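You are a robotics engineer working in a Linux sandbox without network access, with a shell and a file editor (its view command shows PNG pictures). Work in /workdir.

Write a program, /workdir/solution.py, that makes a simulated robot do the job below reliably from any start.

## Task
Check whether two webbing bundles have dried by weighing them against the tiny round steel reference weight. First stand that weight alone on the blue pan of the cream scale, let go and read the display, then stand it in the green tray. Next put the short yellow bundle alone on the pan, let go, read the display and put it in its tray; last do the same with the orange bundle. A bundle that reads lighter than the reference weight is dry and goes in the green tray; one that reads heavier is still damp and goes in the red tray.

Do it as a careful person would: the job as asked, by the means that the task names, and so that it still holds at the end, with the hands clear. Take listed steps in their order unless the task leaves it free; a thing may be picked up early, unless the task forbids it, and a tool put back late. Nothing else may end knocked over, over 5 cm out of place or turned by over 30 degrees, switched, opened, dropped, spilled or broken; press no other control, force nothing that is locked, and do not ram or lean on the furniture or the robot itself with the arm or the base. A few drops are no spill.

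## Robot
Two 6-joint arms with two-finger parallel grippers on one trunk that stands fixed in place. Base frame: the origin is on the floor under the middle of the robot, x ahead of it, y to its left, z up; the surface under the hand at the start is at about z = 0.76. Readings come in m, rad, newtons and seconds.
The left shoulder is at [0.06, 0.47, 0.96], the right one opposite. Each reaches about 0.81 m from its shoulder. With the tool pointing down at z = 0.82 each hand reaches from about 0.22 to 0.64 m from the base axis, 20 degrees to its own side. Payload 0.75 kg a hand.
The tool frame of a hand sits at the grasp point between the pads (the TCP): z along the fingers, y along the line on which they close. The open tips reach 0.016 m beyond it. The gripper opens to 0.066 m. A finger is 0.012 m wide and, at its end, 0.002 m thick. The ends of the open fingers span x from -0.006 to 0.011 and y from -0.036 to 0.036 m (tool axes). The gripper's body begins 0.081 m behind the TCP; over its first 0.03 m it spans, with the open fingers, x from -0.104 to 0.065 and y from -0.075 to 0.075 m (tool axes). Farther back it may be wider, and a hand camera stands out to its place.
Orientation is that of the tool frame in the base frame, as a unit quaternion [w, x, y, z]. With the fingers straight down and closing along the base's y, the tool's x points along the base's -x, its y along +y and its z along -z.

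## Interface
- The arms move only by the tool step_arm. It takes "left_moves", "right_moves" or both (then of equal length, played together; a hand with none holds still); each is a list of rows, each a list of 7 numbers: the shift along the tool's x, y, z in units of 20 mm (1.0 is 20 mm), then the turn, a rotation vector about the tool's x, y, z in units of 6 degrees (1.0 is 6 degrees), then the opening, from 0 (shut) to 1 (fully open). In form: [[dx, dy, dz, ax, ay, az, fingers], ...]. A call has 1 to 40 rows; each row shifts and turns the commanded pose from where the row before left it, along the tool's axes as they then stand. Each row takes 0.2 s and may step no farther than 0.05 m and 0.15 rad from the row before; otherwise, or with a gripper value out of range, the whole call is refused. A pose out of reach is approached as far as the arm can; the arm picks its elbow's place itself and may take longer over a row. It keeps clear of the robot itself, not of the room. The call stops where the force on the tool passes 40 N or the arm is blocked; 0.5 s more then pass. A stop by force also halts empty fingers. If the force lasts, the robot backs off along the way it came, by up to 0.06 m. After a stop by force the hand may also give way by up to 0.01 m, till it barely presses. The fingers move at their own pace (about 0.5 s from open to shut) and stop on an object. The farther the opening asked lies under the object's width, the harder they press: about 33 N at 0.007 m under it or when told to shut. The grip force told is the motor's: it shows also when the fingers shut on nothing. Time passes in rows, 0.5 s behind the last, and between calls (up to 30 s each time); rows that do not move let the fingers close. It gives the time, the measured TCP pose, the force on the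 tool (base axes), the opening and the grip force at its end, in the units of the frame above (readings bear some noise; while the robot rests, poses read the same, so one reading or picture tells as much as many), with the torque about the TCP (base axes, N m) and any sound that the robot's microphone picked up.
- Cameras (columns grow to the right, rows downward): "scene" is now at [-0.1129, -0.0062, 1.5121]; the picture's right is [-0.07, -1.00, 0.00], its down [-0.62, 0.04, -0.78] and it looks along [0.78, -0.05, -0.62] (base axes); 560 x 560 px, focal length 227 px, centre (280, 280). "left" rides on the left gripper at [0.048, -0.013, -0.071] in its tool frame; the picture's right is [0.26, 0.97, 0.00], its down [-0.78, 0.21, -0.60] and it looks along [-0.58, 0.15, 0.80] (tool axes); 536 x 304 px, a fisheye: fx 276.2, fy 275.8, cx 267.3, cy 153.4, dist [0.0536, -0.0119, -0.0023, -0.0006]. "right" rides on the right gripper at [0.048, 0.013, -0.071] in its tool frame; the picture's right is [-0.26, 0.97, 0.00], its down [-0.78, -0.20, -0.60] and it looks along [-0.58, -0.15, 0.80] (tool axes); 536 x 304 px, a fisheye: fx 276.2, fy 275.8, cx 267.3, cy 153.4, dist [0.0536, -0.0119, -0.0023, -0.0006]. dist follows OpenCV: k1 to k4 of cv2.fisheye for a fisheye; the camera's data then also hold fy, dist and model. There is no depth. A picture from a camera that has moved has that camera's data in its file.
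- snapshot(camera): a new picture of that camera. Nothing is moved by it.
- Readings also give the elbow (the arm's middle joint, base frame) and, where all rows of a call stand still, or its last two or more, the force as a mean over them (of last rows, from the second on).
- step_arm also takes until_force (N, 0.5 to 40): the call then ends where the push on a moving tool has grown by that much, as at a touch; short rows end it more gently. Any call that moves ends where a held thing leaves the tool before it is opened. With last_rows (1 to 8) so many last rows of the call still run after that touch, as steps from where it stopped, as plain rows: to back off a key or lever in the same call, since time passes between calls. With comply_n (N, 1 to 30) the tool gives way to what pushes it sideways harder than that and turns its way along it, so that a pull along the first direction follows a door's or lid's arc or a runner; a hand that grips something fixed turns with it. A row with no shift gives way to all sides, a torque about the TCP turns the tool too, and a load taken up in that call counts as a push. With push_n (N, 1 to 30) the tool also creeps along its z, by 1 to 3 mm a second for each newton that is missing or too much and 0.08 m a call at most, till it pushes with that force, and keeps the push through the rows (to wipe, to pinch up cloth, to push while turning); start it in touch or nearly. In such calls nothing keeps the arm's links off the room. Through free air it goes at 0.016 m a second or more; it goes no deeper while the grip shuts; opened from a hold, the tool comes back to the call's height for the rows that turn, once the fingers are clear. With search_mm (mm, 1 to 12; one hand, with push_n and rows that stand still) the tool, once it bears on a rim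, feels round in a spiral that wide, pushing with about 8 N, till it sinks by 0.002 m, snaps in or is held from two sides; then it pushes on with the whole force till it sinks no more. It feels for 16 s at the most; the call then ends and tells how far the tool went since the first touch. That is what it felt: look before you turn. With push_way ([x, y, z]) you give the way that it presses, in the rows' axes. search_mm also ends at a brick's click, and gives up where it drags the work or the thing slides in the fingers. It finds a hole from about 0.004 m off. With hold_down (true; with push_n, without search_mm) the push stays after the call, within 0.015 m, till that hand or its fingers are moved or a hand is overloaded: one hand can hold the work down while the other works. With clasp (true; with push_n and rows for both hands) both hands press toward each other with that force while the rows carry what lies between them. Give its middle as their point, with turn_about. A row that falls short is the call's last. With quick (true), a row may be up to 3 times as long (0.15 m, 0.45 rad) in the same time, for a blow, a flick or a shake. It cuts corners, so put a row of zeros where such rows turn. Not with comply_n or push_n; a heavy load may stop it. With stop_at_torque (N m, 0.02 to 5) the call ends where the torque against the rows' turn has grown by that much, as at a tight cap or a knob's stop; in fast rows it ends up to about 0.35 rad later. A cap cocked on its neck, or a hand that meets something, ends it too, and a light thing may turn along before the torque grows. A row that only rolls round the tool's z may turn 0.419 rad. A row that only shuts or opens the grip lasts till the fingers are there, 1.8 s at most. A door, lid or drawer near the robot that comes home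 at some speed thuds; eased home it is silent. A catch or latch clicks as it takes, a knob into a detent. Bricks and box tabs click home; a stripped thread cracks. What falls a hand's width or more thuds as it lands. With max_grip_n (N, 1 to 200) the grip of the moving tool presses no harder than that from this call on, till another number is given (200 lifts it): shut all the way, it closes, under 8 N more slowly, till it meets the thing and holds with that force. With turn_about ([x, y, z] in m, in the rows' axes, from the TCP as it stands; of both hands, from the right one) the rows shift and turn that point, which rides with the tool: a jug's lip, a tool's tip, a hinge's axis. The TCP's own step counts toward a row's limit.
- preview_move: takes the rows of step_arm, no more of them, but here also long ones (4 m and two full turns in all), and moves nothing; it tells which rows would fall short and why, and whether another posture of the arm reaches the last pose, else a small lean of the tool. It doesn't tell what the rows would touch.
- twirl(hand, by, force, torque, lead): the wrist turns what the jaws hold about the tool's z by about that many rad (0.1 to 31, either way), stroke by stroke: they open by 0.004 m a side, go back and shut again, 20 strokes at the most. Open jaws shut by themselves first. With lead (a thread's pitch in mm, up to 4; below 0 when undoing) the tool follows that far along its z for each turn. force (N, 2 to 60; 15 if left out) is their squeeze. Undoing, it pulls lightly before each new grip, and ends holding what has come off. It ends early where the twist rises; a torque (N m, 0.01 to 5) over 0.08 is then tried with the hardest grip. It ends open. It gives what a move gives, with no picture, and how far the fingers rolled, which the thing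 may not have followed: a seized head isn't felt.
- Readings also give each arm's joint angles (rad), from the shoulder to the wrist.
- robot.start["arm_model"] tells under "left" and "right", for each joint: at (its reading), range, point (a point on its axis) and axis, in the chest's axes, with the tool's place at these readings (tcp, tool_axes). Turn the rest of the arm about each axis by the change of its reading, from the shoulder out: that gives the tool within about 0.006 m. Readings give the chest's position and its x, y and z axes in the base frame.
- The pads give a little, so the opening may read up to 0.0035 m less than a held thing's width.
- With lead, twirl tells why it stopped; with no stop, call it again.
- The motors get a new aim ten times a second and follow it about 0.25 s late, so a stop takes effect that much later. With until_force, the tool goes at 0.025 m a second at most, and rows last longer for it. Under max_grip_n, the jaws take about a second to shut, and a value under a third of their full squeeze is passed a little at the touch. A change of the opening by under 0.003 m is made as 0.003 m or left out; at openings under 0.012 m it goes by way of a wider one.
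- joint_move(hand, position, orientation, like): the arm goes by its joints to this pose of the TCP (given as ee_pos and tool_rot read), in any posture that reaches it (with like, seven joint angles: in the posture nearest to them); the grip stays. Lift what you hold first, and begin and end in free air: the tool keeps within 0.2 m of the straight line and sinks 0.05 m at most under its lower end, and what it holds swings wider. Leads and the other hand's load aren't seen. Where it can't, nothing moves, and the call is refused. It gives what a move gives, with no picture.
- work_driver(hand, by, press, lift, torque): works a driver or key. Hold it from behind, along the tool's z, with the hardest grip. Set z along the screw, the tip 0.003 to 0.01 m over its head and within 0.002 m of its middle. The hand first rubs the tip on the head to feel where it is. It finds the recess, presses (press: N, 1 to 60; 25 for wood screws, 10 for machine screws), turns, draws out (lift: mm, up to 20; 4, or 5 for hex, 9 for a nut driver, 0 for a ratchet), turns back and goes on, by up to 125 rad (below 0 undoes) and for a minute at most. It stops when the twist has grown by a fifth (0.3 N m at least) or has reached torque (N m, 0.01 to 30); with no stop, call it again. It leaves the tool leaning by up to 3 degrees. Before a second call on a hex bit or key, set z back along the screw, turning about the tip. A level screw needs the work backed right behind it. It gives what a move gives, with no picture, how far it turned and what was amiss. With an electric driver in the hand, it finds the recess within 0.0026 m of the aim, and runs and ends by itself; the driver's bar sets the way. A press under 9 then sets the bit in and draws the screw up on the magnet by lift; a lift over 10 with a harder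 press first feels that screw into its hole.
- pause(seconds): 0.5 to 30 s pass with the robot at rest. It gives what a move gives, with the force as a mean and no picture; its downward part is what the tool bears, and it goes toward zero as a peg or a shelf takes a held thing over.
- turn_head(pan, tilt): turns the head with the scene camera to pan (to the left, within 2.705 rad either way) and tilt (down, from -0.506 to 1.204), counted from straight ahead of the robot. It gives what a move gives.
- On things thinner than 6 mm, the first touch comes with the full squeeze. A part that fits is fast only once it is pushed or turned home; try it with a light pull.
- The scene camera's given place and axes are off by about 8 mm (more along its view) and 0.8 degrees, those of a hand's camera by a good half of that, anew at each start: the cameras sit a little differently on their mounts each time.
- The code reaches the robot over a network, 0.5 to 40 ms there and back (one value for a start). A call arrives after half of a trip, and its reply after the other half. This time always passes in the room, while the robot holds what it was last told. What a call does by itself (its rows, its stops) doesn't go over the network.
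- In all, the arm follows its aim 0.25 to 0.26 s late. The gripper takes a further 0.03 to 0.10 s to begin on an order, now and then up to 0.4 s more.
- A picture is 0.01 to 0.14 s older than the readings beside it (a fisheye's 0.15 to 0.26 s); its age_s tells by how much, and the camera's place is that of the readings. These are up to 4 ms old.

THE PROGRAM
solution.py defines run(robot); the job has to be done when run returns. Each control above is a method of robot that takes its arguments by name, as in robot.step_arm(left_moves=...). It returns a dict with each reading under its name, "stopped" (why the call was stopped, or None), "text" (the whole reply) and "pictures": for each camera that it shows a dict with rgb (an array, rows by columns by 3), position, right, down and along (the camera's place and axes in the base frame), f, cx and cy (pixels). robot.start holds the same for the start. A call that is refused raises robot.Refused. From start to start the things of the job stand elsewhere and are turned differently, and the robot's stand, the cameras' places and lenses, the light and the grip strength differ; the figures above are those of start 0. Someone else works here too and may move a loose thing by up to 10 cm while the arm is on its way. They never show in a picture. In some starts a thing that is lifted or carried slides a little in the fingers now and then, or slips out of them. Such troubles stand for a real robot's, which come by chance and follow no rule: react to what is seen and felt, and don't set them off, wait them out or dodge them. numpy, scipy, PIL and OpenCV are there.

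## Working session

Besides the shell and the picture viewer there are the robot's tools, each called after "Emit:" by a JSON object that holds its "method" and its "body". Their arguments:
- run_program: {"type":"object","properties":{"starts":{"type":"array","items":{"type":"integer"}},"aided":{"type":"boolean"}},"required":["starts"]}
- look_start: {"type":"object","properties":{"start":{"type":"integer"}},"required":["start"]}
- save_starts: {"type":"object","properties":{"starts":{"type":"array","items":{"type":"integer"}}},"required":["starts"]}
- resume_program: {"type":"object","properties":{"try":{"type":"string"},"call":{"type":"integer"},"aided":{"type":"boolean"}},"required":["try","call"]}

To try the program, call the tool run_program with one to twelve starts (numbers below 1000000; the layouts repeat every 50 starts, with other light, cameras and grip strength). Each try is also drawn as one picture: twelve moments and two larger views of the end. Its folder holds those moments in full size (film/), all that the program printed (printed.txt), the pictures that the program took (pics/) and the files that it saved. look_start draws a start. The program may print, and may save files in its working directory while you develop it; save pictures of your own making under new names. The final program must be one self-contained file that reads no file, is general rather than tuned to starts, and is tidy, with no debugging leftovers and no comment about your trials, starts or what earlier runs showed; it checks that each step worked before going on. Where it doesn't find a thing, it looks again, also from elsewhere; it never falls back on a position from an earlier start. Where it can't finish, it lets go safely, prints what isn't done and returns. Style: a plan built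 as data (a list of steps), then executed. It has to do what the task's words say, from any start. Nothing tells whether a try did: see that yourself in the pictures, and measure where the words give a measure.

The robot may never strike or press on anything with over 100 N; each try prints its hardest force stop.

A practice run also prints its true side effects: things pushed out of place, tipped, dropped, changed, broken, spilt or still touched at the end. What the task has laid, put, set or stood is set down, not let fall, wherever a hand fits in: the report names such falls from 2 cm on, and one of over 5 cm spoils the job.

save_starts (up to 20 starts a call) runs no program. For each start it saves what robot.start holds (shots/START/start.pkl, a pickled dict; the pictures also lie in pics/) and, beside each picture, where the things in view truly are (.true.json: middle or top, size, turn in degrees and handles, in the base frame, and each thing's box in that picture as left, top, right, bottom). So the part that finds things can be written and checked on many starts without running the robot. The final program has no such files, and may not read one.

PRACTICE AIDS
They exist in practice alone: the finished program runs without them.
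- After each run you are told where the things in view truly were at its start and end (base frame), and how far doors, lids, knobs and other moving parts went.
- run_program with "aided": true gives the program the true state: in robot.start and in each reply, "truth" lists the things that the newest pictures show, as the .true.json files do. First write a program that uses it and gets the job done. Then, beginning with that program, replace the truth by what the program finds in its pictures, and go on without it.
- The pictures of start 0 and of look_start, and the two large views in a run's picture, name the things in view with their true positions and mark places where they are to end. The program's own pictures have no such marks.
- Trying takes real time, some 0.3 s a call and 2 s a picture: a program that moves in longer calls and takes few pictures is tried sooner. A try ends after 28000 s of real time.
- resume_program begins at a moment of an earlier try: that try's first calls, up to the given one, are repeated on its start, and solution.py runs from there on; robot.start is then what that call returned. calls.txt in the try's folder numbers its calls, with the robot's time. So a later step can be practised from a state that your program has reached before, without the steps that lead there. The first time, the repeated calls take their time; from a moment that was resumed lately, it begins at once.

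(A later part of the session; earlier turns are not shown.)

```bash
cd /workdir && cat src/e_see.py
```

```text
# ------------------------------------------------------------------ finding things in pictures
# Each see_... function returns an improved belief, or None if the picture does not show the thing.

# A fit that costs more than this does not agree with what was believed.
SURPRISE = 25


def pixels_of(mask):
    return np.argwhere(mask)[:, ::-1].astype(float)


def behind_fingers(belief, picture):
    """Mask of what a hand camera's own fingers hide."""
    if picture.camera == "scene":
        return np.zeros(picture.rgb.shape[:2], bool)
    view = belief.view(picture, "fingers")
    left, right = (picture.hull(placed(view, finger_points(picture.opening, side)), 5) for side in (1, -1))
    return left | right


def see_outline(belief, picture, name, outline, first_view, noise):
    """Fit edges, starting from a view that a search has found. Gives the belief, its cost and the share that fits."""
    result, view = belief, first_view
    for reach in (4, 2.5, 2):
        misfit = outline.misfit(picture, view, reach)
        result, cost = belief.refined(picture, name, misfit, noise, (30, 4, 1.5, 0.8))
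        view = result.view(picture, name)
    return result, cost, np.sum(np.abs(misfit(view)) < 1.2) / len(outline.points)


def see_fingers(belief, picture):
    """Learn how a hand camera sits from the outline of its open fingers."""
    offsets = grid(span(0.013, 0.0007), span(0.013, 0.0007), span(0.014, 0.002))
    found, _ = FINGERS.search(picture, shift(*offsets.T) @ belief.view(picture, "fingers"))
    result, _, share = see_outline(belief, picture, "fingers", FINGERS, found, 0.5)
    return result if share > 0.75 else None


def find_scale(belief, picture):
    """Search the scene picture for the pan, panel and display of the scale."""
    x, y, yaw = grid(np.arange(0.42, 0.66, 0.007), span(0.3, 0.007), span(0.24, 0.04)).T
    camera = belief.camera(picture)
    found, _ = SCALE_TOP.search(picture, inverse(camera) @ shift(x, y, TABLE_Z) @ turn("z", yaw))
    result, _, share = see_outline(belief.supposing("scale", camera @ found), picture, "scale", SCALE_TOP, found, 0.7)
    return result if share > 0.55 else None


def see_display(belief, picture):
    x, y, z, yaw = grid(span(0.04, 0.002), span(0.04, 0.002), span(0.012, 0.006), span(0.12, 0.03)).T
    middle = shift(*DISPLAY.mean(0))
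    steps = middle @ shift(x, y, z) @ turn("z", yaw) @ inverse(middle)
    found, _ = SCALE_FRONT.search(picture, belief.view(picture, "scale") @ steps)
    result, _, share = see_outline(belief, picture, "scale", SCALE_FRONT, found, 1.5)
    return result if share > 0.6 else None


def display_ink(belief, picture, across, down):
    """Darkness of the display, from 0 to 1, on a grid given in shares of its width and height."""
    points = (DISPLAY[0] + across[:, None] * (DISPLAY[1] - DISPLAY[0])
              + down[:, None, None] * (DISPLAY[3] - DISPLAY[0]))
    grey = picture.sample(picture.smooth, picture.project(placed(belief.view(picture, "scale"), points))).mean(2)
    return (grey.max() - grey) / max(np.ptp(grey), 1.0)


def read_display(belief, picture):
    """The grams on the display, or None if they cannot be read with confidence."""
    across, down = np.linspace(0.07, 0.93, 200), np.linspace(0.13, 0.675, 11)
    inked = across[display_ink(belief, picture, across, down).max(0) > 0.55]
    count = round((np.ptp(inked) + 0.024 - UNIT_WIDTH) / DIGIT_PITCH) if len(inked) else 0
    left, digits = (1 - UNIT_WIDTH - count * DIGIT_PITCH) / 2, ""
    for k in range(count):
        cell = left + DIGIT_PITCH * (k + np.linspace(0.05, 0.95, 10))
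        inks = np.array([display_ink(belief, picture, cell + du, down + dv).ravel()
                         for du, dv in grid(span(0.018, 0.006), span(0.05, 0.025))])
        likeness = (unit(inks - inks.mean(1, keepdims=True)) @ DIGITS.T).max(0)
        runner_up, best = np.argsort(likeness)[-2:]
        if likeness[best] < 0.75 or likeness[best] - likeness[runner_up] < 0.02:
            return None
        digits += str(best)
    return int(digits) if digits else None


def digit_shapes():
    rows = [[[".+#".index(mark) for mark in cell] for cell in line.split()] for line in DIGIT_ART.strip().splitlines()]
    shapes = np.array([cv2.GaussianBlur(shape, (0, 0), 0.6).ravel() for shape in np.float64(rows).swapaxes(0, 1)])
    return unit(shapes - shapes.mean(1, keepdims=True))


DIGITS = digit_shapes()


def rim_rays(picture, patch, hidden, slack):
    """Rays along the outer rim of a patch, without its dents and without where something else cuts it off."""
    rim = np.vstack(cv2.findContours(patch.astype(np.uint8), cv2.RETR_EXTERNAL, cv2.CHAIN_APPROX_NONE)[0])[:, 0]
    rays = picture.rays(rim)
    facing = rays @ Rotation.align_vectors([rays.mean(0)], [[0, 0, 1]])[0].as_matrix()
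    flat = (picture.focal[0] * facing[:, :2] / np.maximum(facing[:, 2:], 0.2)).astype(np.float32)
    hull = cv2.convexHull(flat)
    outer = np.array([cv2.pointPolygonTest(hull, point, True) for point in flat.tolist()]) < slack
    free = cv2.dilate(hidden.astype(np.uint8), np.ones((5, 5)))[rim[:, 1], rim[:, 0]] == 0
    rays = rays[outer & free & picture.shows(rim)]
    return rays[::len(rays) // 200 + 1]


def fit_box(belief, picture, name, patch):
    """Fit a thing's box to the rim of a coloured patch. Gives the belief and its cost, if the patch suits the box."""
    focal, corners, hidden = picture.focal[0], CORNERS[name], behind_fingers(belief, picture)
    noise = np.hypot(0.6, 0.001 * focal / np.linalg.norm(belief.view(picture, name)[:3, 3]))
    rays = rim_rays(picture, patch, hidden, 2 * noise)
    if len(rays) < 25:
        return None, np.inf

    def misfit(view):
        return outside_box(rays, view, corners) * focal + 0.3

    result, cost = belief.refined(picture, name, misfit, noise, noise * np.array([30, 12, 6, 3, 2, 1.2, 1, 1]))
    view = result.view(picture, name)
    box = picture.hull(placed(view, box_edges(corners.min(0), corners.max(0)))) & ~hidden
    stray = np.mean(outside_box(picture.rays(pixels_of(patch)[::3]), view, corners) * focal > 2.5 * noise)
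    fitting = np.mean(np.abs(misfit(view)) < 2 * noise)
    suits = stray < 0.05 and fitting > 0.5 and np.sum(patch & box) > 0.4 * box.sum()
    return (result, cost) if suits else (None, np.inf)


def blobs_of(belief, picture, name):
    """Masks of the blobs of a thing's colour, largest first."""
    mask = picture.coloured(name) * ~behind_fingers(belief, picture)
    _, labels, stats, _ = cv2.connectedComponentsWithStats(mask)
    return [labels == k for k in np.argsort(-stats[:, cv2.CC_STAT_AREA])[:12] if k and stats[k, cv2.CC_STAT_AREA] >= 20]


def guesses(belief, picture, name):
    """Patches that may be a tray or bundle, each with the rough poses that the rectangle round it suggests."""
    blobs, (length, _, height) = blobs_of(belief, picture, name), SIZE[name]
    centres = np.array([pixels_of(blob).mean(0) for blob in blobs]).reshape(-1, 2)
    spots = belief.on_level(picture, centres, TABLE_Z + height / 2) - [0, 0, height / 2]
    seeds = np.flatnonzero(in_workspace(spots))
    spots, seeds = (spots[seeds], seeds) if name in TRAYS else belief.resting_at(picture, name, centres, height / 2)
    for seed, level in sorted(zip(seeds, spots[:, 2]))[:3]:
        places = belief.on_level(picture, centres, level + height / 2)
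        patch = np.any([blob for blob, place in zip(blobs, places) if blob.sum() > 0.05 * blobs[seed].sum()
                        and np.linalg.norm(place - places[seed]) < 0.75 * length], axis=0)
        covered = belief.on_level(picture, pixels_of(patch), level + height / 2)
        middle, _, angle = cv2.minAreaRect(covered[:, :2].astype(np.float32))
        for yaw in np.radians([angle, angle + 90]):
            yield patch, belief.supposing(name, shift(*middle, level) @ turn("z", yaw))


def see_box(belief, picture, name, search=True):
    """Find a tray or bundle by its colour: where it is believed to be or, with a search, elsewhere."""
    best, least_cost = None, np.inf
    if belief.knows(name):
        near = picture.hull(placed(belief.view(picture, name), box_edges(*bounds(SIZE[name]))), 12)
        blobs = [blob for blob in blobs_of(belief, picture, name) if near[blob].mean() > 0.6]
        best, least_cost = fit_box(belief, picture, name, np.any(blobs, axis=0)) if blobs else (None, np.inf)
        if least_cost < SURPRISE or not search:
            return best if least_cost < SURPRISE else None
        least_cost -= 15
    for patch, guess in guesses(belief, picture, name):
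        result, cost = fit_box(guess, picture, name, patch)
        if cost < least_cost:
            best, least_cost = result, cost
    return best


def band_outline(belief, picture, name):
    """The edges of a bundle's white band that should show: both long ones of its top, and the others."""
    view, corners = belief.view(picture, name), box_corners(BAND_LENGTH, *SIZE[name][1:])
    eye, others = inverse(view)[:3, 3], [(1, 5), (3, 7)]
    if abs(eye[1]) > SIZE[name][1] / 2 + 0.1 * eye[2]:
        others += [(2, 6), (2, 3), (6, 7)] if eye[1] > 0 else [(0, 4), (0, 1), (4, 5)]
    outline = Outline.of_groups(*(Outline.of_lines(corners[np.array(lines)], 0.002)
                                  for lines in ([(1, 3)], [(5, 7)], others)))
    in_view = ~behind_fingers(belief, picture)
    return outline.part(picture.sample(np.float32(in_view), picture.project(placed(view, outline.points))[None])[0] > 0.9)


def steps_around(view, pixel, turns):
    """Small steps from a view: by a pixel sideways, along the line of sight, and by these turns."""
    x, y, toward = grid(span(pixel, pixel), span(pixel, pixel), span(0.015, 0.005)).T
    offsets = np.c_[x, y, 0 * x] + toward[:, None] * unit(inverse(view)[:3, 3])
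    return (shift(*offsets.T)[:, None] @ turns).reshape(-1, 4, 4)


def settle(belief, picture, name, found, fit):
    """Fit a thing that a search has found. If it cannot be where it was believed to be, it has been moved."""
    if belief.knows(name):
        result, cost, share = fit(belief)
        if share >= 0.5 and (cost < SURPRISE or belief.holder[name]):
            return result
        if belief.holder[name]:
            return None
    result, _, share = fit(belief.supposing(name, belief.camera(picture) @ found))
    return result if share >= 0.5 else None


def fit_band(belief, picture, name, reach, yaws):
    """Fit a bundle's band within a reach, along the bundle, of where it is believed to be."""
    view, outline = belief.view(picture, name), band_outline(belief, picture, name)
    distance, top = np.linalg.norm(view[:3, 3]), shift(z=SIZE[name][2])
    if len(outline.points) < 25 or distance > HAND_SIGHT:
        return None
    pixel = distance / picture.focal[0]
    x, y, toward, yaw = grid(span(reach, 2 * pixel), span(0.014, 3 * pixel), [-0.09, 0, 0.09], yaws).T
    offsets = np.c_[x, y, 0 * x] + toward[:, None] * inverse(view @ top)[:3, 3]
    twist, pitch = grid(span(0.04, 0.04), span(0.15, 0.075) if belief.holder[name] else [0.0]).T
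    found, match = outline.search(picture, view @ shift(*offsets.T) @ turn("z", yaw),
                                  steps_around(view, pixel, top @ turn("z", twist) @ turn("y", pitch) @ inverse(top)))
    on, beside = (picture.project(placed(found @ top, grid(xs, span(0.01, 0.005), [0.0])))[None]
                  for xs in ([-0.008, 0, 0.008], [-0.04, -0.03, -0.02, 0.02, 0.03, 0.04]))
    _, saturation, value = np.median(picture.sample(picture.hsv, on)[0], axis=0)
    white = saturation < 80 and value > 0.6 * np.median(picture.sample(picture.hsv, beside)[0, :, 2])
    DEBUG.append((name[0], reach, round(float(match), 2), bool(white)))
    if match < 0.5 or not white or picture.sample(picture.coloured(name), beside).mean() < 0.25:
        return None
    return settle(belief, picture, name, found, lambda prior: see_outline(prior, picture, name, outline, found, 0.8))


def see_bundle(belief, picture, name, search):
    """Find a bundle from close by its band: where it is believed to be or, with a search, wherever its colour shows."""
    result = fit_band(belief, picture, name, 0.016, span(0.08, 0.08)) if belief.knows(name) else None
    if result or not search:
        return result
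    fits = (fit_band(guess, picture, name, 0.065, span(0.16, 0.08)) for _, guess in guesses(belief, picture, name))
    return next(filter(None, fits), None)


def find_clutter(belief, picture):
    """Boxes (frame and size) for the blue crates in the scene picture, and for the gear beside the work."""
    scale = picture.hull(placed(belief.view(picture, "scale"), box_edges(*bounds(SIZE["scale"]))), 3)
    blue = (picture.coloured("blue") > 0) & ~scale
    count, labels = cv2.connectedComponents(cv2.dilate(blue.astype(np.uint8), np.ones((11, 11))))
    edge = min(belief.pose(name)[1, 3] for name in TRAYS) - FREE_BESIDE_TRAY
    areas = [[(WORKSPACE[0, 0], edge - 0.4), (WORKSPACE[1, 0], edge)]]
    for k in range(1, count):
        spots = belief.on_level(picture, pixels_of(blue & (labels == k)), TABLE_Z)
        spots = spots[in_workspace(spots), :2]
        if len(spots) > 150:
            areas.append(np.percentile(spots, [0.5, 99.5], axis=0))
    return [(shift(*(low + high) / 2, TABLE_Z), np.r_[high - low, CLUTTER_HEIGHT]) for low, high in np.array(areas)]


def dark_spots(belief, picture):
    """Places where the scene picture has a small dark spot on the bare table, as the weight makes, likeliest first."""
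    whiteness = picture.smooth.min(2)
    dip = cv2.morphologyEx(whiteness, cv2.MORPH_BLACKHAT, np.ones((9, 9))) * (np.ptp(picture.smooth, axis=2) < 45)
    dip = cv2.GaussianBlur(dip, (0, 0), 1.2)
    peaks = pixels_of((dip == cv2.dilate(dip, np.ones((7, 7)))) & (dip > 8))
    angles = np.linspace(0, 2 * np.pi, 16, endpoint=False)
    around = picture.sample(whiteness, peaks[:, None] + 8 * np.c_[np.cos(angles), np.sin(angles)])
    scores = picture.sample(dip, peaks[None])[0] * np.median(around, axis=1) ** 2
    spots, indices = belief.resting_at(picture, "weight", peaks, 0.02)
    bare = spots[:, 2] < TABLE_Z + 0.001
    return list(spots[bare][np.argsort(-scores[indices[bare]])])


def facing(views):
    """The turns about their own z that bring the x axes of these frames toward the camera."""
    toward = inverse(views)[..., :3, 3]
    return turn("z", np.arctan2(toward[..., 1], toward[..., 0]))


def fit_weight(belief, picture, reach, least_match):
    """Fit the upright weight's rims within a reach of where it is believed to be."""
    view = belief.view(picture, "weight")
    if unit(inverse(view)[:3, 3])[2] < 0.45:
        return None
    pixel = np.linalg.norm(view[:3, 3]) / picture.focal[0]
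    x, y = grid(span(reach, 2 * pixel), span(reach, 2 * pixel)).T
    found, match = WEIGHT_TOP.moved(facing(view)).search(picture, view @ shift(x, y), steps_around(view, pixel, np.eye(4)))
    DEBUG.append((reach, round(float(match), 2)))
    if match < least_match:
        return None
    rims = WEIGHT_RIMS.moved(facing(found))
    return settle(belief, picture, "weight", found, lambda prior: see_outline(prior, picture, "weight", rims, found, 0.8))


def every_other_pixel(picture):
    return grid(*(np.arange(0, size, 2) for size in picture.size))


def find_upright_weight(belief, picture):
    spots, _ = belief.resting_at(picture, "weight", every_other_pixel(picture), 0.03)
    if not len(spots):
        return None
    camera = belief.camera(picture)
    views = inverse(camera) @ shift(*spots.T)
    found, _ = WEIGHT_TOP.search(picture, views @ facing(views))
    return fit_weight(belief.supposing("weight", camera @ found), picture, 0.004, 0.4)


def ripple(picture, views):
    """For views of the weight, how strongly its flank is streaked light and dark, as a share of white."""
    grey = picture.sample(picture.smooth, picture.project(placed(views, WEIGHT_FLANK))).min(-1)
    steps = np.diff(grey.reshape(len(views), -1, 6), axis=1)
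    rising, falling = (np.maximum(way * steps.mean(2) - steps.std(2), 0).sum(1) for way in (1, -1))
    return np.minimum(rising, falling) / np.percentile(picture.smooth.min(2), 90)


def toppled_views(belief, picture):
    """Views of the weight on its side, wherever the picture has grey streaks; it lies along them, either way round."""
    camera, pixels = belief.camera(picture), every_other_pixel(picture)
    grey = cv2.blur(np.float32((picture.hsv[..., 1] < 70) & ~behind_fingers(belief, picture)), (9, 9))
    field = cv2.GaussianBlur(picture.edge_field, (0, 0), 5)
    pixels = pixels[((grey > 0.6) & (np.linalg.norm(field, axis=2) > 0.1))[pixels[:, 1], pixels[:, 0]]]
    spots, indices = belief.resting_at(picture, "weight", pixels, RIM[0])
    steep = unit(camera[:3, 3] - spots)[:, 2] > 0.6
    spots, pixels = spots[steep], pixels[indices[steep]]
    across = np.arctan2(*field[pixels[:, 1], pixels[:, 0]].T[::-1]) / 2
    along = belief.on_level(picture, pixels + np.c_[-np.sin(across), np.cos(across)], spots[:, 2] + RIM[0]) - spots
    yaws = np.arctan2(along[:, 1], along[:, 0]) + [[0], [np.pi]]
    return (inverse(camera) @ shift(*spots.T) @ turn("z", yaws) @ TOPPLED).reshape(-1, 4, 4)


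def find_toppled_weight(belief, picture):
    views = toppled_views(belief, picture)
    views = views @ facing(views)
    views = views[ripple(picture, views) > 0.08] if len(views) else views
    if not len(views):
        return None
    body = shift(z=RIM[1] / 2)
    stages = []
    for toward, aside, yaw in ((0.012, 0.0007, 0.06), (0.004, 0.0004, 0.025)):
        x, y, z, angle = grid(span(2 * toward, toward), span(aside, aside), span(aside, aside), span(2 * yaw, yaw)).T
        stages.append(body @ shift(x, y, z) @ turn("x", angle) @ inverse(body))
    found, match = WEIGHT_SIDE.search(picture, views, *stages)
    DEBUG.append(("side", round(float(match), 2), round(float(ripple(picture, found[None])[0]), 2)))
    if match < 0.26 or ripple(picture, found[None])[0] < 0.25:
        return None
    ends = np.array([[0, 0, FOOT[1]], [0, 0, KNOB[1]]])

    def fit(prior):
        seen = picture.project(placed(found, ends))
        return *prior.refined(picture, "weight", lambda view: (picture.project(placed(view, ends)) - seen).ravel(),
                              2.0, (200, 100, 100)), 1.0

    if not belief.toppled("weight"):
        belief = belief.supposing("weight", belief.camera(picture) @ found)
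    return settle(belief, picture, "weight", found, fit)


def see_weight(belief, picture, search):
    """Find the weight: as and where it is believed to be or, with a search, elsewhere and either way up."""
    if belief.toppled("weight"):
        result = find_toppled_weight(belief, picture)
    else:
        result = fit_weight(belief, picture, 0.02, 0.34) if belief.knows("weight") else None
    if result or not search:
        return result
    return find_upright_weight(belief, picture) or find_toppled_weight(belief, picture)


def see(belief, picture, name, search):
    """Find a thing in a hand camera's picture."""
    if name == "scale":
        return see_display(belief, picture)
    if name == "weight":
        return see_weight(belief, picture, search)
    return (see_box if name in TRAYS else see_bundle)(belief, picture, name, search)


DEBUG = []
```

```bash
cd /workdir && cat src/f_plan.py src/g_arm.py
```

```text
# ------------------------------------------------------------------ choosing grips, spots and viewpoints
# Choices are ranked by a cost: under 1 is easy, 4 is tight, and above HOPELESS is not tried.

HOPELESS = 22.0
_FINGER = finger_points(0.0, 1)
HAND_POINTS = np.vstack([_FINGER, _FINGER * [1, -1, 1]] + [box_edges(*block, 0.016) for block in HAND_BLOCKS])
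HAND_SIDES = np.zeros_like(HAND_POINTS)
HAND_SIDES[:len(_FINGER), 1], HAND_SIDES[len(_FINGER):2 * len(_FINGER), 1] = 1, -1


class Grip(NamedTuple):
    hand: str
    tool: np.ndarray  # in the thing's frame
    opening: float
    gap: float  # between each open finger and the thing


def hand_points(opening):
    return HAND_POINTS + np.multiply.outer(opening / 2, HAND_SIDES)


def raised(frames, lift):
    return shift(z=lift) @ frames


def within_reach(hand, tools):
    """Tool frames, drawn toward the shoulder where the arm would be stretched out."""
    wrists = tools[..., :3, 3] - WRIST_TO_TCP * tools[..., :3, 2] - SHOULDER[hand]
    excess = np.maximum(np.linalg.norm(wrists, axis=-1, keepdims=True) - LONGEST_REACH, 0)
    return shift(*np.moveaxis(-excess * unit(wrists), -1, 0)) @ tools


def strain(hand, tools):
    joints = joints_for(hand, tools)
    return ((np.abs(joints - np.clip(joints, *JOINT_EASE)) / JOINT_GIVE) ** 4).sum(-1)


def crowding(gap, wanted):
    return 4 * (np.maximum(wanted - gap, 0) / wanted) ** 2 + 600 * np.maximum(-gap, 0)


class Room:
    """Everything that stands on the table, as boxes to keep clear of."""

    def __init__(self, belief, without=()):
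        boxes = [(pose, *bounds(size)) for pose, size in belief.clutter if "clutter" not in without]
        if "table" not in without:
            boxes.append((shift(0.8, 0, TABLE_Z - 0.1), *bounds(np.array([1.1, 2.0, 0.1]))))
        for name in SIZE:
            if name in without or not belief.knows(name) or belief.holder[name]:
                continue
            low, high = bounds(SIZE[name])
            if name in TRAYS:
                for wall in np.eye(3, dtype=bool)[:2]:
                    boxes.append((belief.pose(name), low, np.where(wall, low + TRAY_WALL, high)))
                    boxes.append((belief.pose(name), np.where(wall, high - TRAY_WALL, low), high))
            else:
                boxes.append((belief.pose(name), low, high))
        self.boxes = [(inverse(pose @ shift(*(low + high) / 2)), (high - low) / 2) for pose, low, high in boxes]

    def gap(self, points, enough=0.06):
        """Least distance of each set of points from the boxes; negative inside one."""
        least = np.full(points.shape[:-2], enough)
        flat = points.reshape(-1, 3)
        extent = grid(*zip(flat.min(0, initial=9), flat.max(0, initial=-9)))
        for into, half in self.boxes:
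            corners = placed(into, extent)
            if np.all(corners.min(0) < half + enough) and np.all(corners.max(0) > -half - enough):
                beyond = np.abs(placed(into, points)) - half
                distance = np.linalg.norm(np.maximum(beyond, 0), axis=-1) + np.minimum(beyond.max(-1), 0)
                least = np.minimum(least, distance.min(-1))
        return least


def grip_shapes(name):
    """Ways to hold a thing that points along x: tool frames, openings, gaps and what each costs by itself."""
    _, width, height = SIZE[name]
    if name == "weight":
        options = grid(np.radians([0, 10, 20, 27, 34]), [0.0], [0.0], [0.009, 0.016])
    else:
        options = grid(np.radians(np.arange(-20, 41, 10)), np.radians(span(18, 4.5)), span(0.04, 0.01),
                       [0.004, 0.007, 0.012] if width < 0.05 else [0.012])
    tilt, roll, offset, gap = options.T
    across = width * np.cos(roll) + (height - 0.004) * np.abs(np.sin(roll))
    opening = np.minimum(across + 2 * gap, FULL_OPENING)
    gap = (opening - across) / 2
    upright = shift(offset, 0, min(height / 2, 0.015)) @ turn("x", roll)
    leaning = turn("y", np.pi - tilt) @ shift(*-PINCH)
    lowest_tip = placed(upright @ leaning, hand_points(opening))[..., 2].min(-1)
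    tip_height = (0.006 if name == "weight" else 0.007) - 0.012 * np.abs(roll)
    tools = upright @ shift(z=(tip_height - lowest_tip) / np.cos(roll)) @ leaning
    cost = ((offset * width / 0.0014) ** 2 + (roll / 0.25) ** 2 + (roll / 0.27) ** 6 + 0.4 * (tilt / 0.6) ** 2
            + 1.5 * (0.003 / np.maximum(gap, 1e-4)) ** 2)
    return tools, opening, gap, cost


class Landing:
    """The spots at which a thing can be set down on the scale's pan or in a tray."""

    def __init__(self, belief, clutter, name, place, taker=None):
        on_pan = place == "scale"
        half = PAN_HALF - 0.015 if on_pan else SIZE[place][:2] / 2 - TRAY_WALL
        x, y, yaw = grid(span(half[0], 0.015), span(half[1], 0.015), np.arange(24) * np.pi / 12).T
        spots = shift(x, y) @ turn("z", yaw)
        edge = (half - np.abs(placed(spots, box_corners(*SIZE[name]))[..., :2])).min((1, 2))
        cost = crowding(edge, 0.03 if on_pan else 0.025)
        if not on_pan and name != LOADS[-1]:
            cost += (1.5 if name == "weight" else 0.4) * np.maximum(1 - np.abs(y) / 0.07, 0) ** 2
        spots = shift(*PAN_MIDDLE if on_pan else (0, 0, TRAY_FLOOR)) @ spots
        self.spots, self.cost = spots[edge > 0.004], cost[edge > 0.004]
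        self.poses = belief.pose(place) @ self.spots
        self.room = Room(belief, clutter, without=(name, "table") + ("scale",) * on_pan)
        others = Room(belief, [], without=(name, "table", "scale") + TRAYS)
        self.cost += crowding(others.gap(placed(self.poses, box_edges(*bounds(SIZE[name])))), 0.03)
        if taker:
            tools, _, _, cost = (values[::3] for values in grip_shapes(name))
            tools = np.concatenate([tools, turn("z", np.pi) @ tools])[np.tile(cost, 2) < 3]
            self.cost += np.min([strain(taker, raised(self.poses @ tool, 0.04)) for tool in tools], axis=0)

    def best(self, hand, tool, opening, to_beat=np.inf):
        """Cost and frame (in the place's frame) of the best spot for a thing held with this tool frame."""
        tools = self.poses @ tool
        cost = self.cost + strain(hand, raised(tools, 0.04))
        order, found = np.argsort(cost), None
        for batch in np.array_split(order, len(order) // 100 + 1):
            if cost[batch[0]] >= to_beat:
                break
            total = cost[batch] + crowding(self.room.gap(placed(tools[batch], hand_points(opening))), 0.028)
            if total.min() < to_beat:
                to_beat, found = total.min(), self.spots[batch[np.argmin(total)]]
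        return (np.inf, None) if found is None else (to_beat, found)


def best_grip(belief, clutter, name, landing, hands=HANDS):
    """The grip that serves best both for taking a thing and for landing it, or None."""
    pose = belief.pose(name)
    room = Room(belief, clutter, without=(name, "table") + ("scale",) * int(belief.covers("scale", pose[:3, 3])))
    shapes, opening, gap, own_cost = grip_shapes(name)
    headings = turn("z", np.arange(24) * np.pi / 12 if name == "weight" else np.array([0, np.pi]))
    tools = pose @ headings[:, None] @ shapes
    crowded = np.array([crowding(room.gap(placed(row, hand_points(opening))), 0.016) for row in tools])
    least, best = HOPELESS, None
    for hand in hands:
        costs = own_cost + crowded + strain(hand, raised(tools, 0.04)) + 0.05 * joints_for(hand, tools)[..., 5] ** 2
        taking = costs.min(0)
        for k in np.argsort(taking):
            if taking[k] + landing.cost.min() >= least:
                break
            cost, spot = landing.best(hand, shapes[k], opening[k], least - taking[k])
            if spot is not None:
                least = taking[k] + cost
                best = Grip(hand, headings[np.argmin(costs[:, k])] @ shapes[k], opening[k], gap[k])
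    return best


def viewpoints(belief, clutter, hand, name, target, gaze, like):
    """Tool frames that show a target just above the fingertips: the one most like a given frame, then other ones."""
    heading, tilt = grid(np.arange(24) * np.pi / 12, np.radians([-10, 0, 10, 20, 30])).T
    mount, axes = belief.pose(hand + " camera"), pointing(heading, tilt)
    sight = placed(mount @ turn("x", gaze[1]), np.linspace([0, 0, 0], [0, 0, gaze[0]], 25))
    tools = shift(*(target - placed(axes, sight)[:, -1]).T) @ axes
    cost = (strain(hand, tools) + 0.5 * ((joints_for(hand, tools) - joints_for(hand, like)) ** 2).sum(1)
            + 2 * (tilt - 0.1) ** 2
            + crowding(Room(belief, clutter).gap(placed(tools, hand_points(FULL_OPENING))), 0.04)
            + crowding(Room(belief, clutter, without=(name, "table")).gap(placed(tools, sight[:-4])), 0.02))
    while cost.min() < HOPELESS:
        best = np.argmin(cost)
        yield tools[best]
        cost += 30 * (np.cos(heading - heading[best]) > 0.8)


# ------------------------------------------------------------------ moving an arm

class Arm:
    """One arm, steered joint by joint so that each joint's friction can be allowed for. All angles are as read."""

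    def __init__(self, robot, hand):
        self.robot, self.hand = robot, hand
        self.lag, self.fingers = JOINT_LAG.copy(), FULL_OPENING
        self._note(robot.start)
        self.command = self.joints

    def _note(self, reply):
        axes = Rotation.from_quat(np.roll(reply[self.hand + "_tool_rot"], -1)).as_matrix()
        self.tool = frame(reply[self.hand + "_ee_pos"], axes)
        self.joints, self.opening = joints_for(self.hand, self.tool), reply[self.hand + "_opening"]

    def jump(self, tool):
        """Go to a pose by the robot's own joint move, after which the command is known exactly."""
        orientation = np.roll(Rotation.from_matrix(tool[:3, :3]).as_quat(), 1)
        self._note(self.robot.joint_move(hand=self.hand, position=tool[:3, 3].tolist(), orientation=orientation.tolist()))
        self.command = joints_for(self.hand, tool)

    def _rows_needed(self, a, b, speed):
        step = step_between(forward(self.hand, a), forward(self.hand, b))
        return int(max(np.linalg.norm(step[:3]) / speed, np.abs(b - a).max() / (4 * speed),
                       np.linalg.norm(step[3:]) / (4 * speed))) + 1

    def _send(self, commands, still=2):
        """Play joint commands as rows. Gives the reason if the arm stopped short."""
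        path = [self.command]
        for command in commands:
            path += list(np.linspace(path[-1], command, self._rows_needed(path[-1], command, 0.033) + 1)[1:])
        tools = forward(self.hand, np.array(path + path[-1:] * still))
        units = np.repeat([0.02, np.radians(6)], 3)
        rows = [[*(step_between(a, b) / units).tolist(), float(self.fingers / FULL_OPENING)]
                for a, b in zip(tools, tools[1:])]
        for first in range(0, len(rows), 40):
            reply = self.robot.step_arm(**{self.hand + "_moves": rows[first:first + 40]})
            self._note(reply)
            stopped = reply["stopped"] or ("out of reach" if "out of reach" in reply["text"] else None)
            if stopped:
                self.command = self.joints
                return stopped
        self.command = path[-1]
        return None

    def follow(self, corners, speed, free=True):
        """Move through joint postures, each joint led by its lag. In free air the lags are learnt on the way."""
        commands, lead, way = [], self.command - corners[0], np.zeros(6)
        for a, b in zip(corners, corners[1:]):
            way = np.clip((b - a) / 0.001, -1, 1)
            wanted = self.lag.mean(0) + way * np.ptp(self.lag, axis=0) / 2
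            if np.abs(wanted - lead).max() > 0.008:
                commands.append(a + 0.85 * wanted + 0.15 * self.lag.mean(0))
            lead = wanted
            commands += list(np.linspace(a, b, self._rows_needed(a, b, speed) + 1)[1:] + lead)
        stopped = self._send(commands)
        short = corners[-1] - self.joints
        if free and not stopped and np.abs(short).max() < 0.02:
            self.lag += 0.6 * short * np.array([way == -1, way == 1])
            self.lag = np.sort(np.clip(self.lag, JOINT_LAG - 0.018, JOINT_LAG + 0.018), axis=0)
        return stopped

    def relax(self):
        """Stay in place and stop pushing."""
        return self._send([self.joints + self.lag.mean(0)], still=1)

    def set_fingers(self, opening):
        self.fingers = opening
        return self._send([], still=6)
```

```bash
cd /workdir && cat src/h_job.py; cat devlog.py dev_solution.py ed1.py
```

```text
# ------------------------------------------------------------------ the job

class Setback(Exception):
    """Something went amiss that another attempt may put right."""


class Unfinished(Exception):
    """A step cannot be done."""


class Job:
    def __init__(self, robot):
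        self.robot = robot
        self.arms = {hand: Arm(robot, hand) for hand in HANDS}
        self.hand, self.parked = "right", set()
        self.belief, self.clutter = Belief(), []
        self.grams, self.homes = {}, {}
        self.held, self.grip = None, None
        for hand, arm in self.arms.items():
            mount = inverse(arm.tool) @ Picture(hand, robot.start["pictures"][hand]).given_pose
            self.belief.reset(hand + " camera", mount, [0.004, 0.004, 0.005, 0.006, 0.006, 0.006])

    # ---- steps of the plan

    def survey(self):
        """Find the scale, the trays and the things, and learn how the hand cameras sit."""
        for hand, arm in self.arms.items():
            arm.jump(shift(*PARKED[hand]) @ pointing(0, 0))
            self.parked.add(hand)
        for picture in self.overviews():
            if not self.belief.knows("scale"):
                self.belief = find_scale(self.belief, picture) or self.belief
            for name in TRAYS + BUNDLES:
                self.belief = see_box(self.belief, picture, name) or self.belief
            if all(self.belief.knows(name) for name in ("scale",) + TRAYS):
                self.clutter = find_clutter(self.belief, picture)
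                break
        else:
            raise Unfinished("the scale or a tray is not to be seen")
        for hand in HANDS:
            self.attempt(self.study_fingers, hand)

    def put(self, name, place, taker=None):
        """Set a thing down on the scale or in a tray; with a taker, so that this hand can reach it there."""
        self.attempt(self.carry, name, place, taker, times=8)
        self.homes[name] = place
        print(f"{name}: set down, {place}")

    def read(self, name):
        self.grams[name] = self.attempt(self.read_scale, name)
        print(f"{name}: reads {self.grams[name]} g")

    def sort(self, name):
        if self.grams[name] == self.grams["weight"]:
            raise Unfinished(f"{name} reads the same as the reference weight")
        tray = "green" if self.grams[name] < self.grams["weight"] else "red"
        if not best_grip(self.belief, self.clutter, name, Landing(self.belief, self.clutter, name, tray)):
            self.put(name, "scale", taker=self.hand_for(self.position(tray)))
        self.put(name, tray)

    def finish(self):
        """See that everything is still in its tray, and take the hands away."""
        for name in reversed(LOADS):
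            self.attempt(self.find, name)
            if not self.belief.covers(self.homes[name], self.position(name)):
                self.put(name, self.homes[name])
        self.attempt(self.park)

    def give_up(self):
        """Set down what is held, where that can be done, and take the hands away."""
        try:
            if self.held:
                self.attempt(self.land, "scale", times=2)
        except Unfinished:
            self.attempt(self.lay_down, 0.4, times=2)
        self.attempt(self.park)

    def attempt(self, action, *arguments, times=3):
        for _ in range(times):
            try:
                return action(*arguments)
            except (Setback, self.robot.Refused) as setback:
                reason = str(setback)
                print("setback:", reason)
                self.back_off()
        raise Unfinished(reason)

    # ---- moving

    @property
    def arm(self):
        return self.arms[self.hand]

    @property
    def tool(self):
        """Where the tool at work truly is, as far as is known."""
        return forward(self.hand, self.arm.joints + self.belief.joint_errors(self.hand))

    def use(self, hand):
        if hand != self.hand:
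            self.park()
            self.hand = hand

    def hand_for(self, position):
        return "left" if position[1] > self.belief.pose("scale")[1, 3] else "right"

    def park(self):
        if self.hand not in self.parked:
            self.travel(shift(*PARKED[self.hand]) @ pointing(0, 0))
            self.parked.add(self.hand)

    def postures(self, tools):
        """The joint readings at which the tool truly has these frames."""
        return joints_for(self.hand, within_reach(self.hand, np.array(tools))) - self.belief.joint_errors(self.hand)

    def drive(self, corners, speed, free=True):
        before = self.arm.joints
        self.parked.discard(self.hand)
        stopped = self.arm.follow(corners, speed, free)
        travel = np.abs(self.arm.joints - before)
        self.belief.loosen(self.hand, JOINT_PLAY + JOINT_DRIFT * np.minimum(travel + 0.15 * travel.sum(), 1.2))
        self.check_hold()
        if stopped:
            raise Setback(f"the {self.hand} arm stopped: {stopped}")

    def move(self, goal, speed=GENTLE, free=True):
        """Move the tool along a straight line."""
        self.drive(np.vstack([self.arm.joints, self.postures(line(self.tool, goal))]), speed, free)

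    def travel(self, goal):
        """Move the tool up, across and down, no higher than it takes to clear everything."""
        start, room, points = self.tool, Room(self.belief, self.clutter), hand_points(FULL_OPENING)
        if self.held:
            points = np.vstack([points, placed(self.belief.pose(self.held), box_edges(*bounds(SIZE[self.held])))])
        for height in np.arange(min(start[2, 3], goal[2, 3]), 1.2, 0.01):
            ends = np.array([raised(end, max(height - end[2, 3], 0)) for end in (start, goal)])
            across = np.linspace(*joints_for(self.hand, within_reach(self.hand, ends)), 40)
            if room.gap(placed(forward(self.hand, across), points)).min() > 0.027:
                break
        corners = line(start, ends[0]) + [ends[1]] + line(ends[1], goal)
        self.drive(np.vstack([self.arm.joints, self.postures(corners)]), BRISK)

    def back_off(self):
        """Rise out of whatever the hand is in, and take up the command afresh."""
        lift = np.clip(TABLE_Z + 0.16 - self.tool[2, 3], 0.03, 0.08)
        try:
            self.move(raised(self.tool, lift), free=False)
        except (Setback, self.robot.Refused) as setback:
            print("setback:", setback)
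        try:
            self.arm.jump(forward(self.hand, self.arm.joints + self.arm.lag.mean(0)))
        except self.robot.Refused as refusal:
            print("setback:", refusal)

    def open_to(self, opening):
        if abs(self.arm.fingers - opening) > 0.001 and self.arm.set_fingers(opening):
            raise Setback("the fingers met something as they moved")

    # ---- looking

    def snapshot(self, camera):
        data = self.robot.snapshot(camera=camera)["pictures"][camera]
        for name in TRAYS + LOADS:
            self.belief.loosen(name, Belief.SLIDING if name == self.held else Belief.CREEPING)
        return Picture(camera, data, self.arm.joints, self.arm.opening)

    def overviews(self):
        """Pictures of the table from the head, turned a new way for each."""
        for pan, tilt in ((0.0, 0.95), (-0.35, 0.85), (0.35, 0.85)):
            self.park()
            self.robot.turn_head(pan=pan, tilt=tilt)
            self.robot.pause(seconds=0.5)
            yield self.snapshot("scene")

    def look(self, name, search=False, landmarks=TRAYS + BUNDLES):
        """Take a picture with the hand at work and learn from it. Gives the picture if it shows the thing."""
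        picture = self.snapshot(self.hand)
        for other in landmarks:
            if other != name and self.belief.knows(other) and other != self.held:
                self.belief = see(self.belief, picture, other, search) or self.belief
        seen = see(self.belief, picture, name, search)
        self.belief = seen or self.belief
        return picture if seen else None

    def position(self, name):
        return self.belief.pose(name)[:3, 3]

    def visit(self, name, count, like=None, spot=None):
        """Take the hand at work to one viewpoint of a thing after another; with a spot, to wide views of that."""
        middle = DISPLAY.mean(0) if name == "scale" else SIZE[name] * [0, 0, 0.6]
        target = placed(self.belief.pose(name), middle[None])[0] if spot is None else spot + middle
        if like is None:
            like = shift(*target) @ pointing(np.arctan2(*(target - SHOULDER[self.hand])[1::-1]), 0.2)
        gaze = GAZE.get(name, WIDE_GAZE) if spot is None else WIDE_GAZE
        for tool in islice(viewpoints(self.belief, self.clutter, self.hand, name, target, gaze, like), count):
            self.travel(tool)
            self.open_to(FULL_OPENING)
            yield tool

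    def study_fingers(self, hand):
        """Learn how a hand's camera sits, from its open fingers against the nearer tray."""
        self.use(hand)
        tray = min(TRAYS, key=lambda name: np.linalg.norm(self.position(name) - SHOULDER[hand]))
        for _ in self.visit(tray, 4):
            picture = self.snapshot(hand)
            studied = see_fingers(self.belief, picture)
            if studied:
                self.belief = see_box(studied, picture, tray) or studied
                return
        raise Setback(f"the {hand} camera does not show its fingers clearly")

    def seen_at_rest(self, name):
        """Look until two pictures running show a thing in the same place."""
        before = None
        for _ in range(6):
            if not self.look(name, search=True):
                return False
            now = inverse(self.tool) @ self.belief.pose(name)
            if before is not None and not has_moved(name, before, now, 0.003):
                return True
            before = now
            self.robot.pause(seconds=0.6)
        return False

    def inspect(self, name, grip=None):
        """See a thing from close by, where it is believed to be; with a grip, from much the same side."""
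        self.use(grip.hand if grip else self.hand_for(self.position(name)))
        like = self.belief.pose(name) @ grip.tool if grip else None
        return any(self.seen_at_rest(name) for _ in self.visit(name, 2, like))

    def leads(self, name, last):
        """Spots to search for a thing: where it was last, what the head camera suggests, and then the whole bench."""
        spots = [] if last is None else [last]
        yield from spots
        for picture in islice(self.overviews(), 2):
            if name == "weight":
                hints = dark_spots(self.belief, self.clutter, picture)[:1]
            else:
                seen = see_box(self.belief, picture, name)
                hints = [seen.pose(name)[:3, 3]] if seen else []
            spots += hints
            yield from hints
        bench = grid(np.arange(0.35, 0.6, 0.12), np.arange(WORKSPACE[0, 1] + 0.1, WORKSPACE[1, 1], 0.16), [0.0])
        bench[:, 2] = self.belief.level(bench)
        bench = bench[Room(self.belief, self.clutter, without=tuple(SIZE)).gap(bench[:, None] + [0, 0, 0.02]) > 0]
        yield from sorted(bench, key=lambda spot: np.linalg.norm(spot - (spots[0] if spots else self.tool[:3, 3])))

    def find(self, name, grip=None):
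        """See a thing from close by: where it is believed to be, or else wherever a search turns it up."""
        last = self.position(name) if self.belief.knows(name) else None
        if last is not None and self.inspect(name, grip):
            return
        self.belief.forget(name)
        for spot in self.leads(name, last):
            self.use(self.hand_for(spot))
            for _ in self.visit(name, 1, spot=spot):
                if self.look(name, search=True) and self.inspect(name):
                    return
            self.belief.forget(name)
        raise Setback(f"{name} is not to be seen")

    def read_scale(self, name):
        """Read the display, with the hand well off the pan, until two readings running agree."""
        for _ in self.visit("scale", 3):
            before = None
            for _ in range(4):
                self.robot.pause(seconds=1.0)
                picture = self.look("scale", landmarks=())
                grams = read_display(self.belief, picture) if picture else None
                if grams is None:
                    break
                if grams and grams == before:
                    return grams
                before = grams
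        self.carry(name, "scale")
        raise Setback("the display shows no steady weight")

    # ---- taking and setting down

    def carry(self, name, place, taker=None):
        if not self.held:
            self.take(name, place, taker)
        self.land(place, taker)
        if not self.look(name):
            self.find(name)
        if not self.belief.covers(place, self.position(name)):
            raise Setback(f"{name} has not come to rest in its place")

    def choose_grip(self, name, place, taker):
        grip = best_grip(self.belief, self.clutter, name, Landing(self.belief, self.clutter, name, place, taker))
        if not grip:
            self.belief.forget(name)
            raise Setback(f"no hand can take {name} from where it lies")
        return grip

    def take(self, name, place, taker):
        if not self.belief.knows(name):
            self.find(name)
        self.find(name, self.choose_grip(name, place, taker))
        self.grip = grip = self.choose_grip(name, place, taker)
        self.use(grip.hand)
        self.close_in(name, grip)
        self.arm.set_fingers(0.0)
        width = SIZE[name][1]
        if not width - 0.008 < self.arm.opening < width + 0.008:
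            self.open_to(grip.opening)
            raise Setback(f"the fingers did not close on {name}")
        self.held = name
        self.belief.reset(name, inverse(self.tool) @ self.belief.pose(name), Belief.SLIDING, holder=self.hand)
        self.move(raised(self.tool, 0.03))

    def close_in(self, name, grip):
        """Come down on a thing in stages, with a look and a correction at each, until it lies between the fingers."""
        planned = self.belief.pose(name)
        tips = placed(grip.tool, hand_points(grip.opening))[:, 2].min()
        hover = SIZE[name][2] - tips + 0.007

        def goal(lift, back=0.0):
            tool = self.belief.pose(name) @ grip.tool
            return shift(*back * unit(tool[:3, 0] * [1, 1, 0])) @ raised(tool, lift)

        def check(landmarks):
            if not self.look(name, landmarks=landmarks) or has_moved(name, planned, self.belief.pose(name), 0.012):
                raise Setback(f"{name} is no longer where it was")

        self.travel(goal(hover + 0.045, 0.025))
        self.open_to(grip.opening)
        check(TRAYS)
        self.move(goal(hover + 0.015))
        for _ in range(6):
            check(())
            miss = step_between(self.tool, goal(self.tool[2, 3] - goal(0)[2, 3]))
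            if (self.tool[2, 3] < goal(hover + 0.005)[2, 3] and abs(miss[0]) < 0.004 and abs(miss[5]) < 0.04
                    and abs(miss[1]) < max(0.35 * grip.gap, 0.0012)):
                break
            self.move(goal(hover))
        for lift in (hover - 0.016, 0.0):
            self.move(goal(lift), free=False)
            if self.tool[2, 3] > goal(lift + 0.006)[2, 3]:
                raise Setback(f"a finger met something on the way down to {name}")

    def check_hold(self):
        if self.held and self.arm.opening < 0.5 * SIZE[self.held][1]:
            name = self.let_go(Belief.SHIFTED)
            raise Setback(f"{name} has slipped out of the fingers")

    def let_go(self, spread):
        """Believe the held thing to rest on whatever lies under it."""
        name, self.held = self.held, None
        pose = self.tool @ self.belief.pose(name)
        level = self.belief.level(pose[:3, 3])
        self.belief.reset(name, shift(*pose[:2, 3], level) @ turn("z", np.arctan2(pose[1, 0], pose[0, 0])), spread)
        return name

    def land(self, place, taker=None):
        """Carry the held thing over a place, lower it until it rests there, and let go."""
        name = self.held
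        self.look(name, landmarks=())
        landing = Landing(self.belief, self.clutter, name, place, taker)
        cost, spot = landing.best(self.hand, inverse(self.belief.pose(name)), self.grip.opening)

        def goal(lift):
            return raised(self.belief.pose(place) @ spot @ inverse(self.belief.pose(name)), lift)

        self.travel(goal(0.035 if place == "scale" else 0.09))
        self.look(name, landmarks=TRAYS)
        self.move(goal(0.02))
        self.lay_down(0.045)

    def lay_down(self, depth):
        """Lower the held thing in short steps until the tool no longer follows, then open and rise."""
        start, read = self.tool, self.arm.tool[2, 3]
        steps = self.postures([raised(start, -drop) for drop in np.arange(0, depth, 0.004)])
        for k in range(1, len(steps)):
            self.drive(steps[k - 1:k + 1], GENTLE, free=False)
            if self.arm.tool[2, 3] - (read - 0.004 * k) > 0.0055:
                break
        else:
            raise Setback(f"{self.held} did not come to rest")
        self.arm.relax()
        name = self.let_go(Belief.SETTLED)
        self.open_to(self.grip.opening)
        self.move(raised(self.tool, SIZE[name][2] + 0.01))


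def line(start, goal):
    """Frames along the straight line from one frame to another, without the first."""
    step = step_between(start, goal)
    if np.abs(step).max() < 1e-6:
        return [goal]
    count = int(np.linalg.norm(step[:3]) / 0.03) + 1
    return [start @ nudge(step * k / count) for k in range(1, count + 1)]


def has_moved(name, before, after, tolerance):
    """Whether a thing's middle or ends lie elsewhere; a bundle is the same either way round."""
    ends = np.outer([-0.5, 0.5], [0.0 if name == "weight" else SIZE[name][0], 0, 0])
    a, b = placed(before, ends), placed(after, ends)
    return min(np.linalg.norm(a - b, axis=1).max(), np.linalg.norm(a - b[::-1], axis=1).max()) > tolerance


def run(robot):
    job = Job(robot)
    for number, (action, *arguments) in enumerate(PLAN):
        try:
            getattr(job, action)(*arguments)
        except (Unfinished, Setback, robot.Refused) as reason:
            print(f"Stopped: {reason}. Not done:", "; ".join(" ".join(step) for step in PLAN[number:]))
            try:
                job.give_up()
            except Unfinished as reason:
                print(f"The hands could not be taken away: {reason}")
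            return
    print("Done:", ", ".join(f"{name} in the {tray} tray" for name, tray in job.homes.items()))
import main, pickle, copy, time, traceback, numpy as np
from main import *
np.set_printoptions(suppress=True,precision=3,linewidth=200)
def descr(T):
    x=-T[:3,0]; h=np.arctan2(x[1],x[0]); l=(turn('z',-h)@T)[:3,2]
    return '%s h%.0f t%.0f r%.0f'%(T[:3,3],np.degrees(h),np.degrees(np.arctan2(l[0],-l[2])),np.degrees(np.arcsin(T[2,1])))
def bare(p):
    q=copy.copy(p); q.__dict__={k:v for k,v in p.__dict__.items() if k not in('smooth','hsv','_gradients','edge_field')}; return q
def I(v): return '['+' '.join('%.1f'%x for x in v)+']'
class Spy:
    def __init__(s,r): s.r=r; s.n=0; s.last=r.start; s.truth=r.start.get('truth'); s.reading=r.start; s.moves=[]
    def __getattr__(s,k):
        f=getattr(s.r,k)
        if k in('start','Refused'): return f
        def g(**kw):
            s.n+=1; out=f(**kw); s.last=out
            if 'left_ee_pos' in out: s.reading=out
            if k=='snapshot': s.truth=out.get('truth')
            if k in('step_arm','joint_move','pause'):
                s.moves.append((s.n,k,{a:b for a,b in out.items() if a not in('pictures','truth')}))
                extra=[l for l in out['text'].split('\n') if any(w in l.lower() for w in('sound','heard','thud','reach','stop','slid','slip'))]
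                if out['stopped'] or extra: print('   !!',s.n,out['stopped'],extra)
            return out
        return g
def true_of(T,n):
    for t in T or []:
        if n=='weight' and t['name']=='check weight' or t['name']=='webbing bundle' and n in BUNDLES and abs(t['size'][0]-SIZE[n][0])<1e-3 and t['size'][2]<.035: return t
def run(robot,job_class=None):
    spy=Spy(robot); log=[]; J=main.Job
    def wrap(name,after=None,before=None):
        f=getattr(J,name); f=getattr(f,'orig',f)
        def g(self,*a,**k):
            c=before(self,*a,**k) if before else None
            try: r=f(self,*a,**k)
            except Setback: 
                if name in('move','travel'): after(self,None,c,*a,**k)
                raise
            if after: after(self,r,c,*a,**k)
            return r
        g.orig=f; setattr(J,name,g)
    def moved(tag):
        def f(self,r,c,goal,*a,**k):
            d=step_between(goal,self.tool); w=(self.tool[:3,3]-goal[:3,3])*1e3
            print(' #%d %s %s %s err %s rot %s F%s op%.1f'%(spy.n,self.hand[0],tag,descr(goal),I(w),I(np.degrees(d[3:])),I(spy.reading[self.hand+'_contact_force']),self.arm.opening*1e3))
        return f
    wrap('move',moved('move')); wrap('travel',moved('trav'))
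    def snapped(self,p,c,cam): log.append(dict(n=spy.n,p=bare(p),b0=self.belief.copy(),truth=spy.truth,held=self.held,name=None,ok=None,b=None,crates=self.clutter,t=spy.reading['time']))
    wrap('snapshot',snapped)
    def pre(self,name,*a,**k):
        main.DEBUG.clear(); return (self.tool,self.belief.pose(name) if self.belief.knows(name) else np.eye(4),time.process_time())
    def looked(self,r,c,name,*a,**k):
        e=log[-1]; e.update(name=name,ok=r is not None,b=self.belief.copy()); P=self.belief.pose(name) if self.belief.knows(name) else np.eye(4); s=''
        if self.held==name: rel=step_between(c[1],P); P=self.tool@P
        else: rel=step_between(inverse(c[0])@c[1],inverse(self.tool)@P)
        t=true_of(spy.truth,name)
        if t: s='true-err %s z%.3f'%(I((placed(P,(SIZE[name]*[0,0,.5])[None])[0]-t['centre'])*1e3),t['centre'][2])+('' if name=='weight' else ' %.1f'%((np.degrees(np.arctan2(P[1,0],P[0,0]))-t['yaw']+90)%180-90))
        print(' #%d   look%d %s %s change %s %s %s %s %.1fs'%(spy.n,len(log)-1,name,'ok' if r else 'FAIL',I(rel[:3]*1e3),I(np.degrees(rel[3:])),s,main.DEBUG[-3:] or '',time.process_time()-c[2]))
    wrap('look',looked,pre)
    wrap('choose_grip',lambda self,g,c,name,*a: print(' grip',name,g.hand,descr(self.belief.pose(name)@g.tool),'op%.0f gap%.0f off%.0f'%(g.opening*1e3,g.gap*1e3,g.tool[0,3]*1e3)))
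    def surveyed(self,r,c):
        print(' survey',{n:I(self.belief.pose(n)[:2,3]*1e3) for n in SIZE if self.belief.knows(n)},[(I((p[:2,3]-s[:2]/2)*1e3),I((p[:2,3]+s[:2]/2)*1e3)) for p,s in self.clutter])
    wrap('survey',surveyed)
    wrap('let_go',lambda self,r,c,*a: print(' #%d let go'%spy.n,descr(self.tool),'thing',(self.tool@c)[:3,3],'tilt %.1f'%np.degrees(np.arccos(min(1,(self.tool@c)[2,2])))),lambda self,*a:self.belief.pose(self.held))
    arm=[]; F=getattr(Arm.follow,'orig',Arm.follow)
    def follow(self,corners,speed,free=True):
        lag=self.lag.copy(); r=F(self,corners,speed,free); arm.append(dict(n=spy.n,hand=self.hand,corners=np.array(corners),speed=speed,free=free,lag=lag,command=self.command,joints=self.joints,opening=self.opening,stopped=r)); return r
    follow.orig=F; Arm.follow=follow
    try: main.run(spy)
    finally: pickle.dump(log,open('log.pkl','wb')); pickle.dump((arm,spy.moves),open('arm.pkl','wb')); print('calls',spy.n,'pictures',len(log),'time',spy.reading['time'])
import sys
sys.path.insert(0, '/workdir')
import devlog
def run(robot):
    devlog.run(robot)
import re
def sub(f,a,b,n=1):
    s=open('src/'+f).read(); assert s.count(a)>=1,(f,a); assert n==0 or s.count(a)==n,(f,a,s.count(a)); open('src/'+f,'w').write(s.replace(a,b))
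def between(f,a,b,new):
    s=open('src/'+f).read(); i=s.index(a); j=s.index(b,i+1) if b else len(s); open('src/'+f,'w').write(s[:i]+new+s[j:])
```

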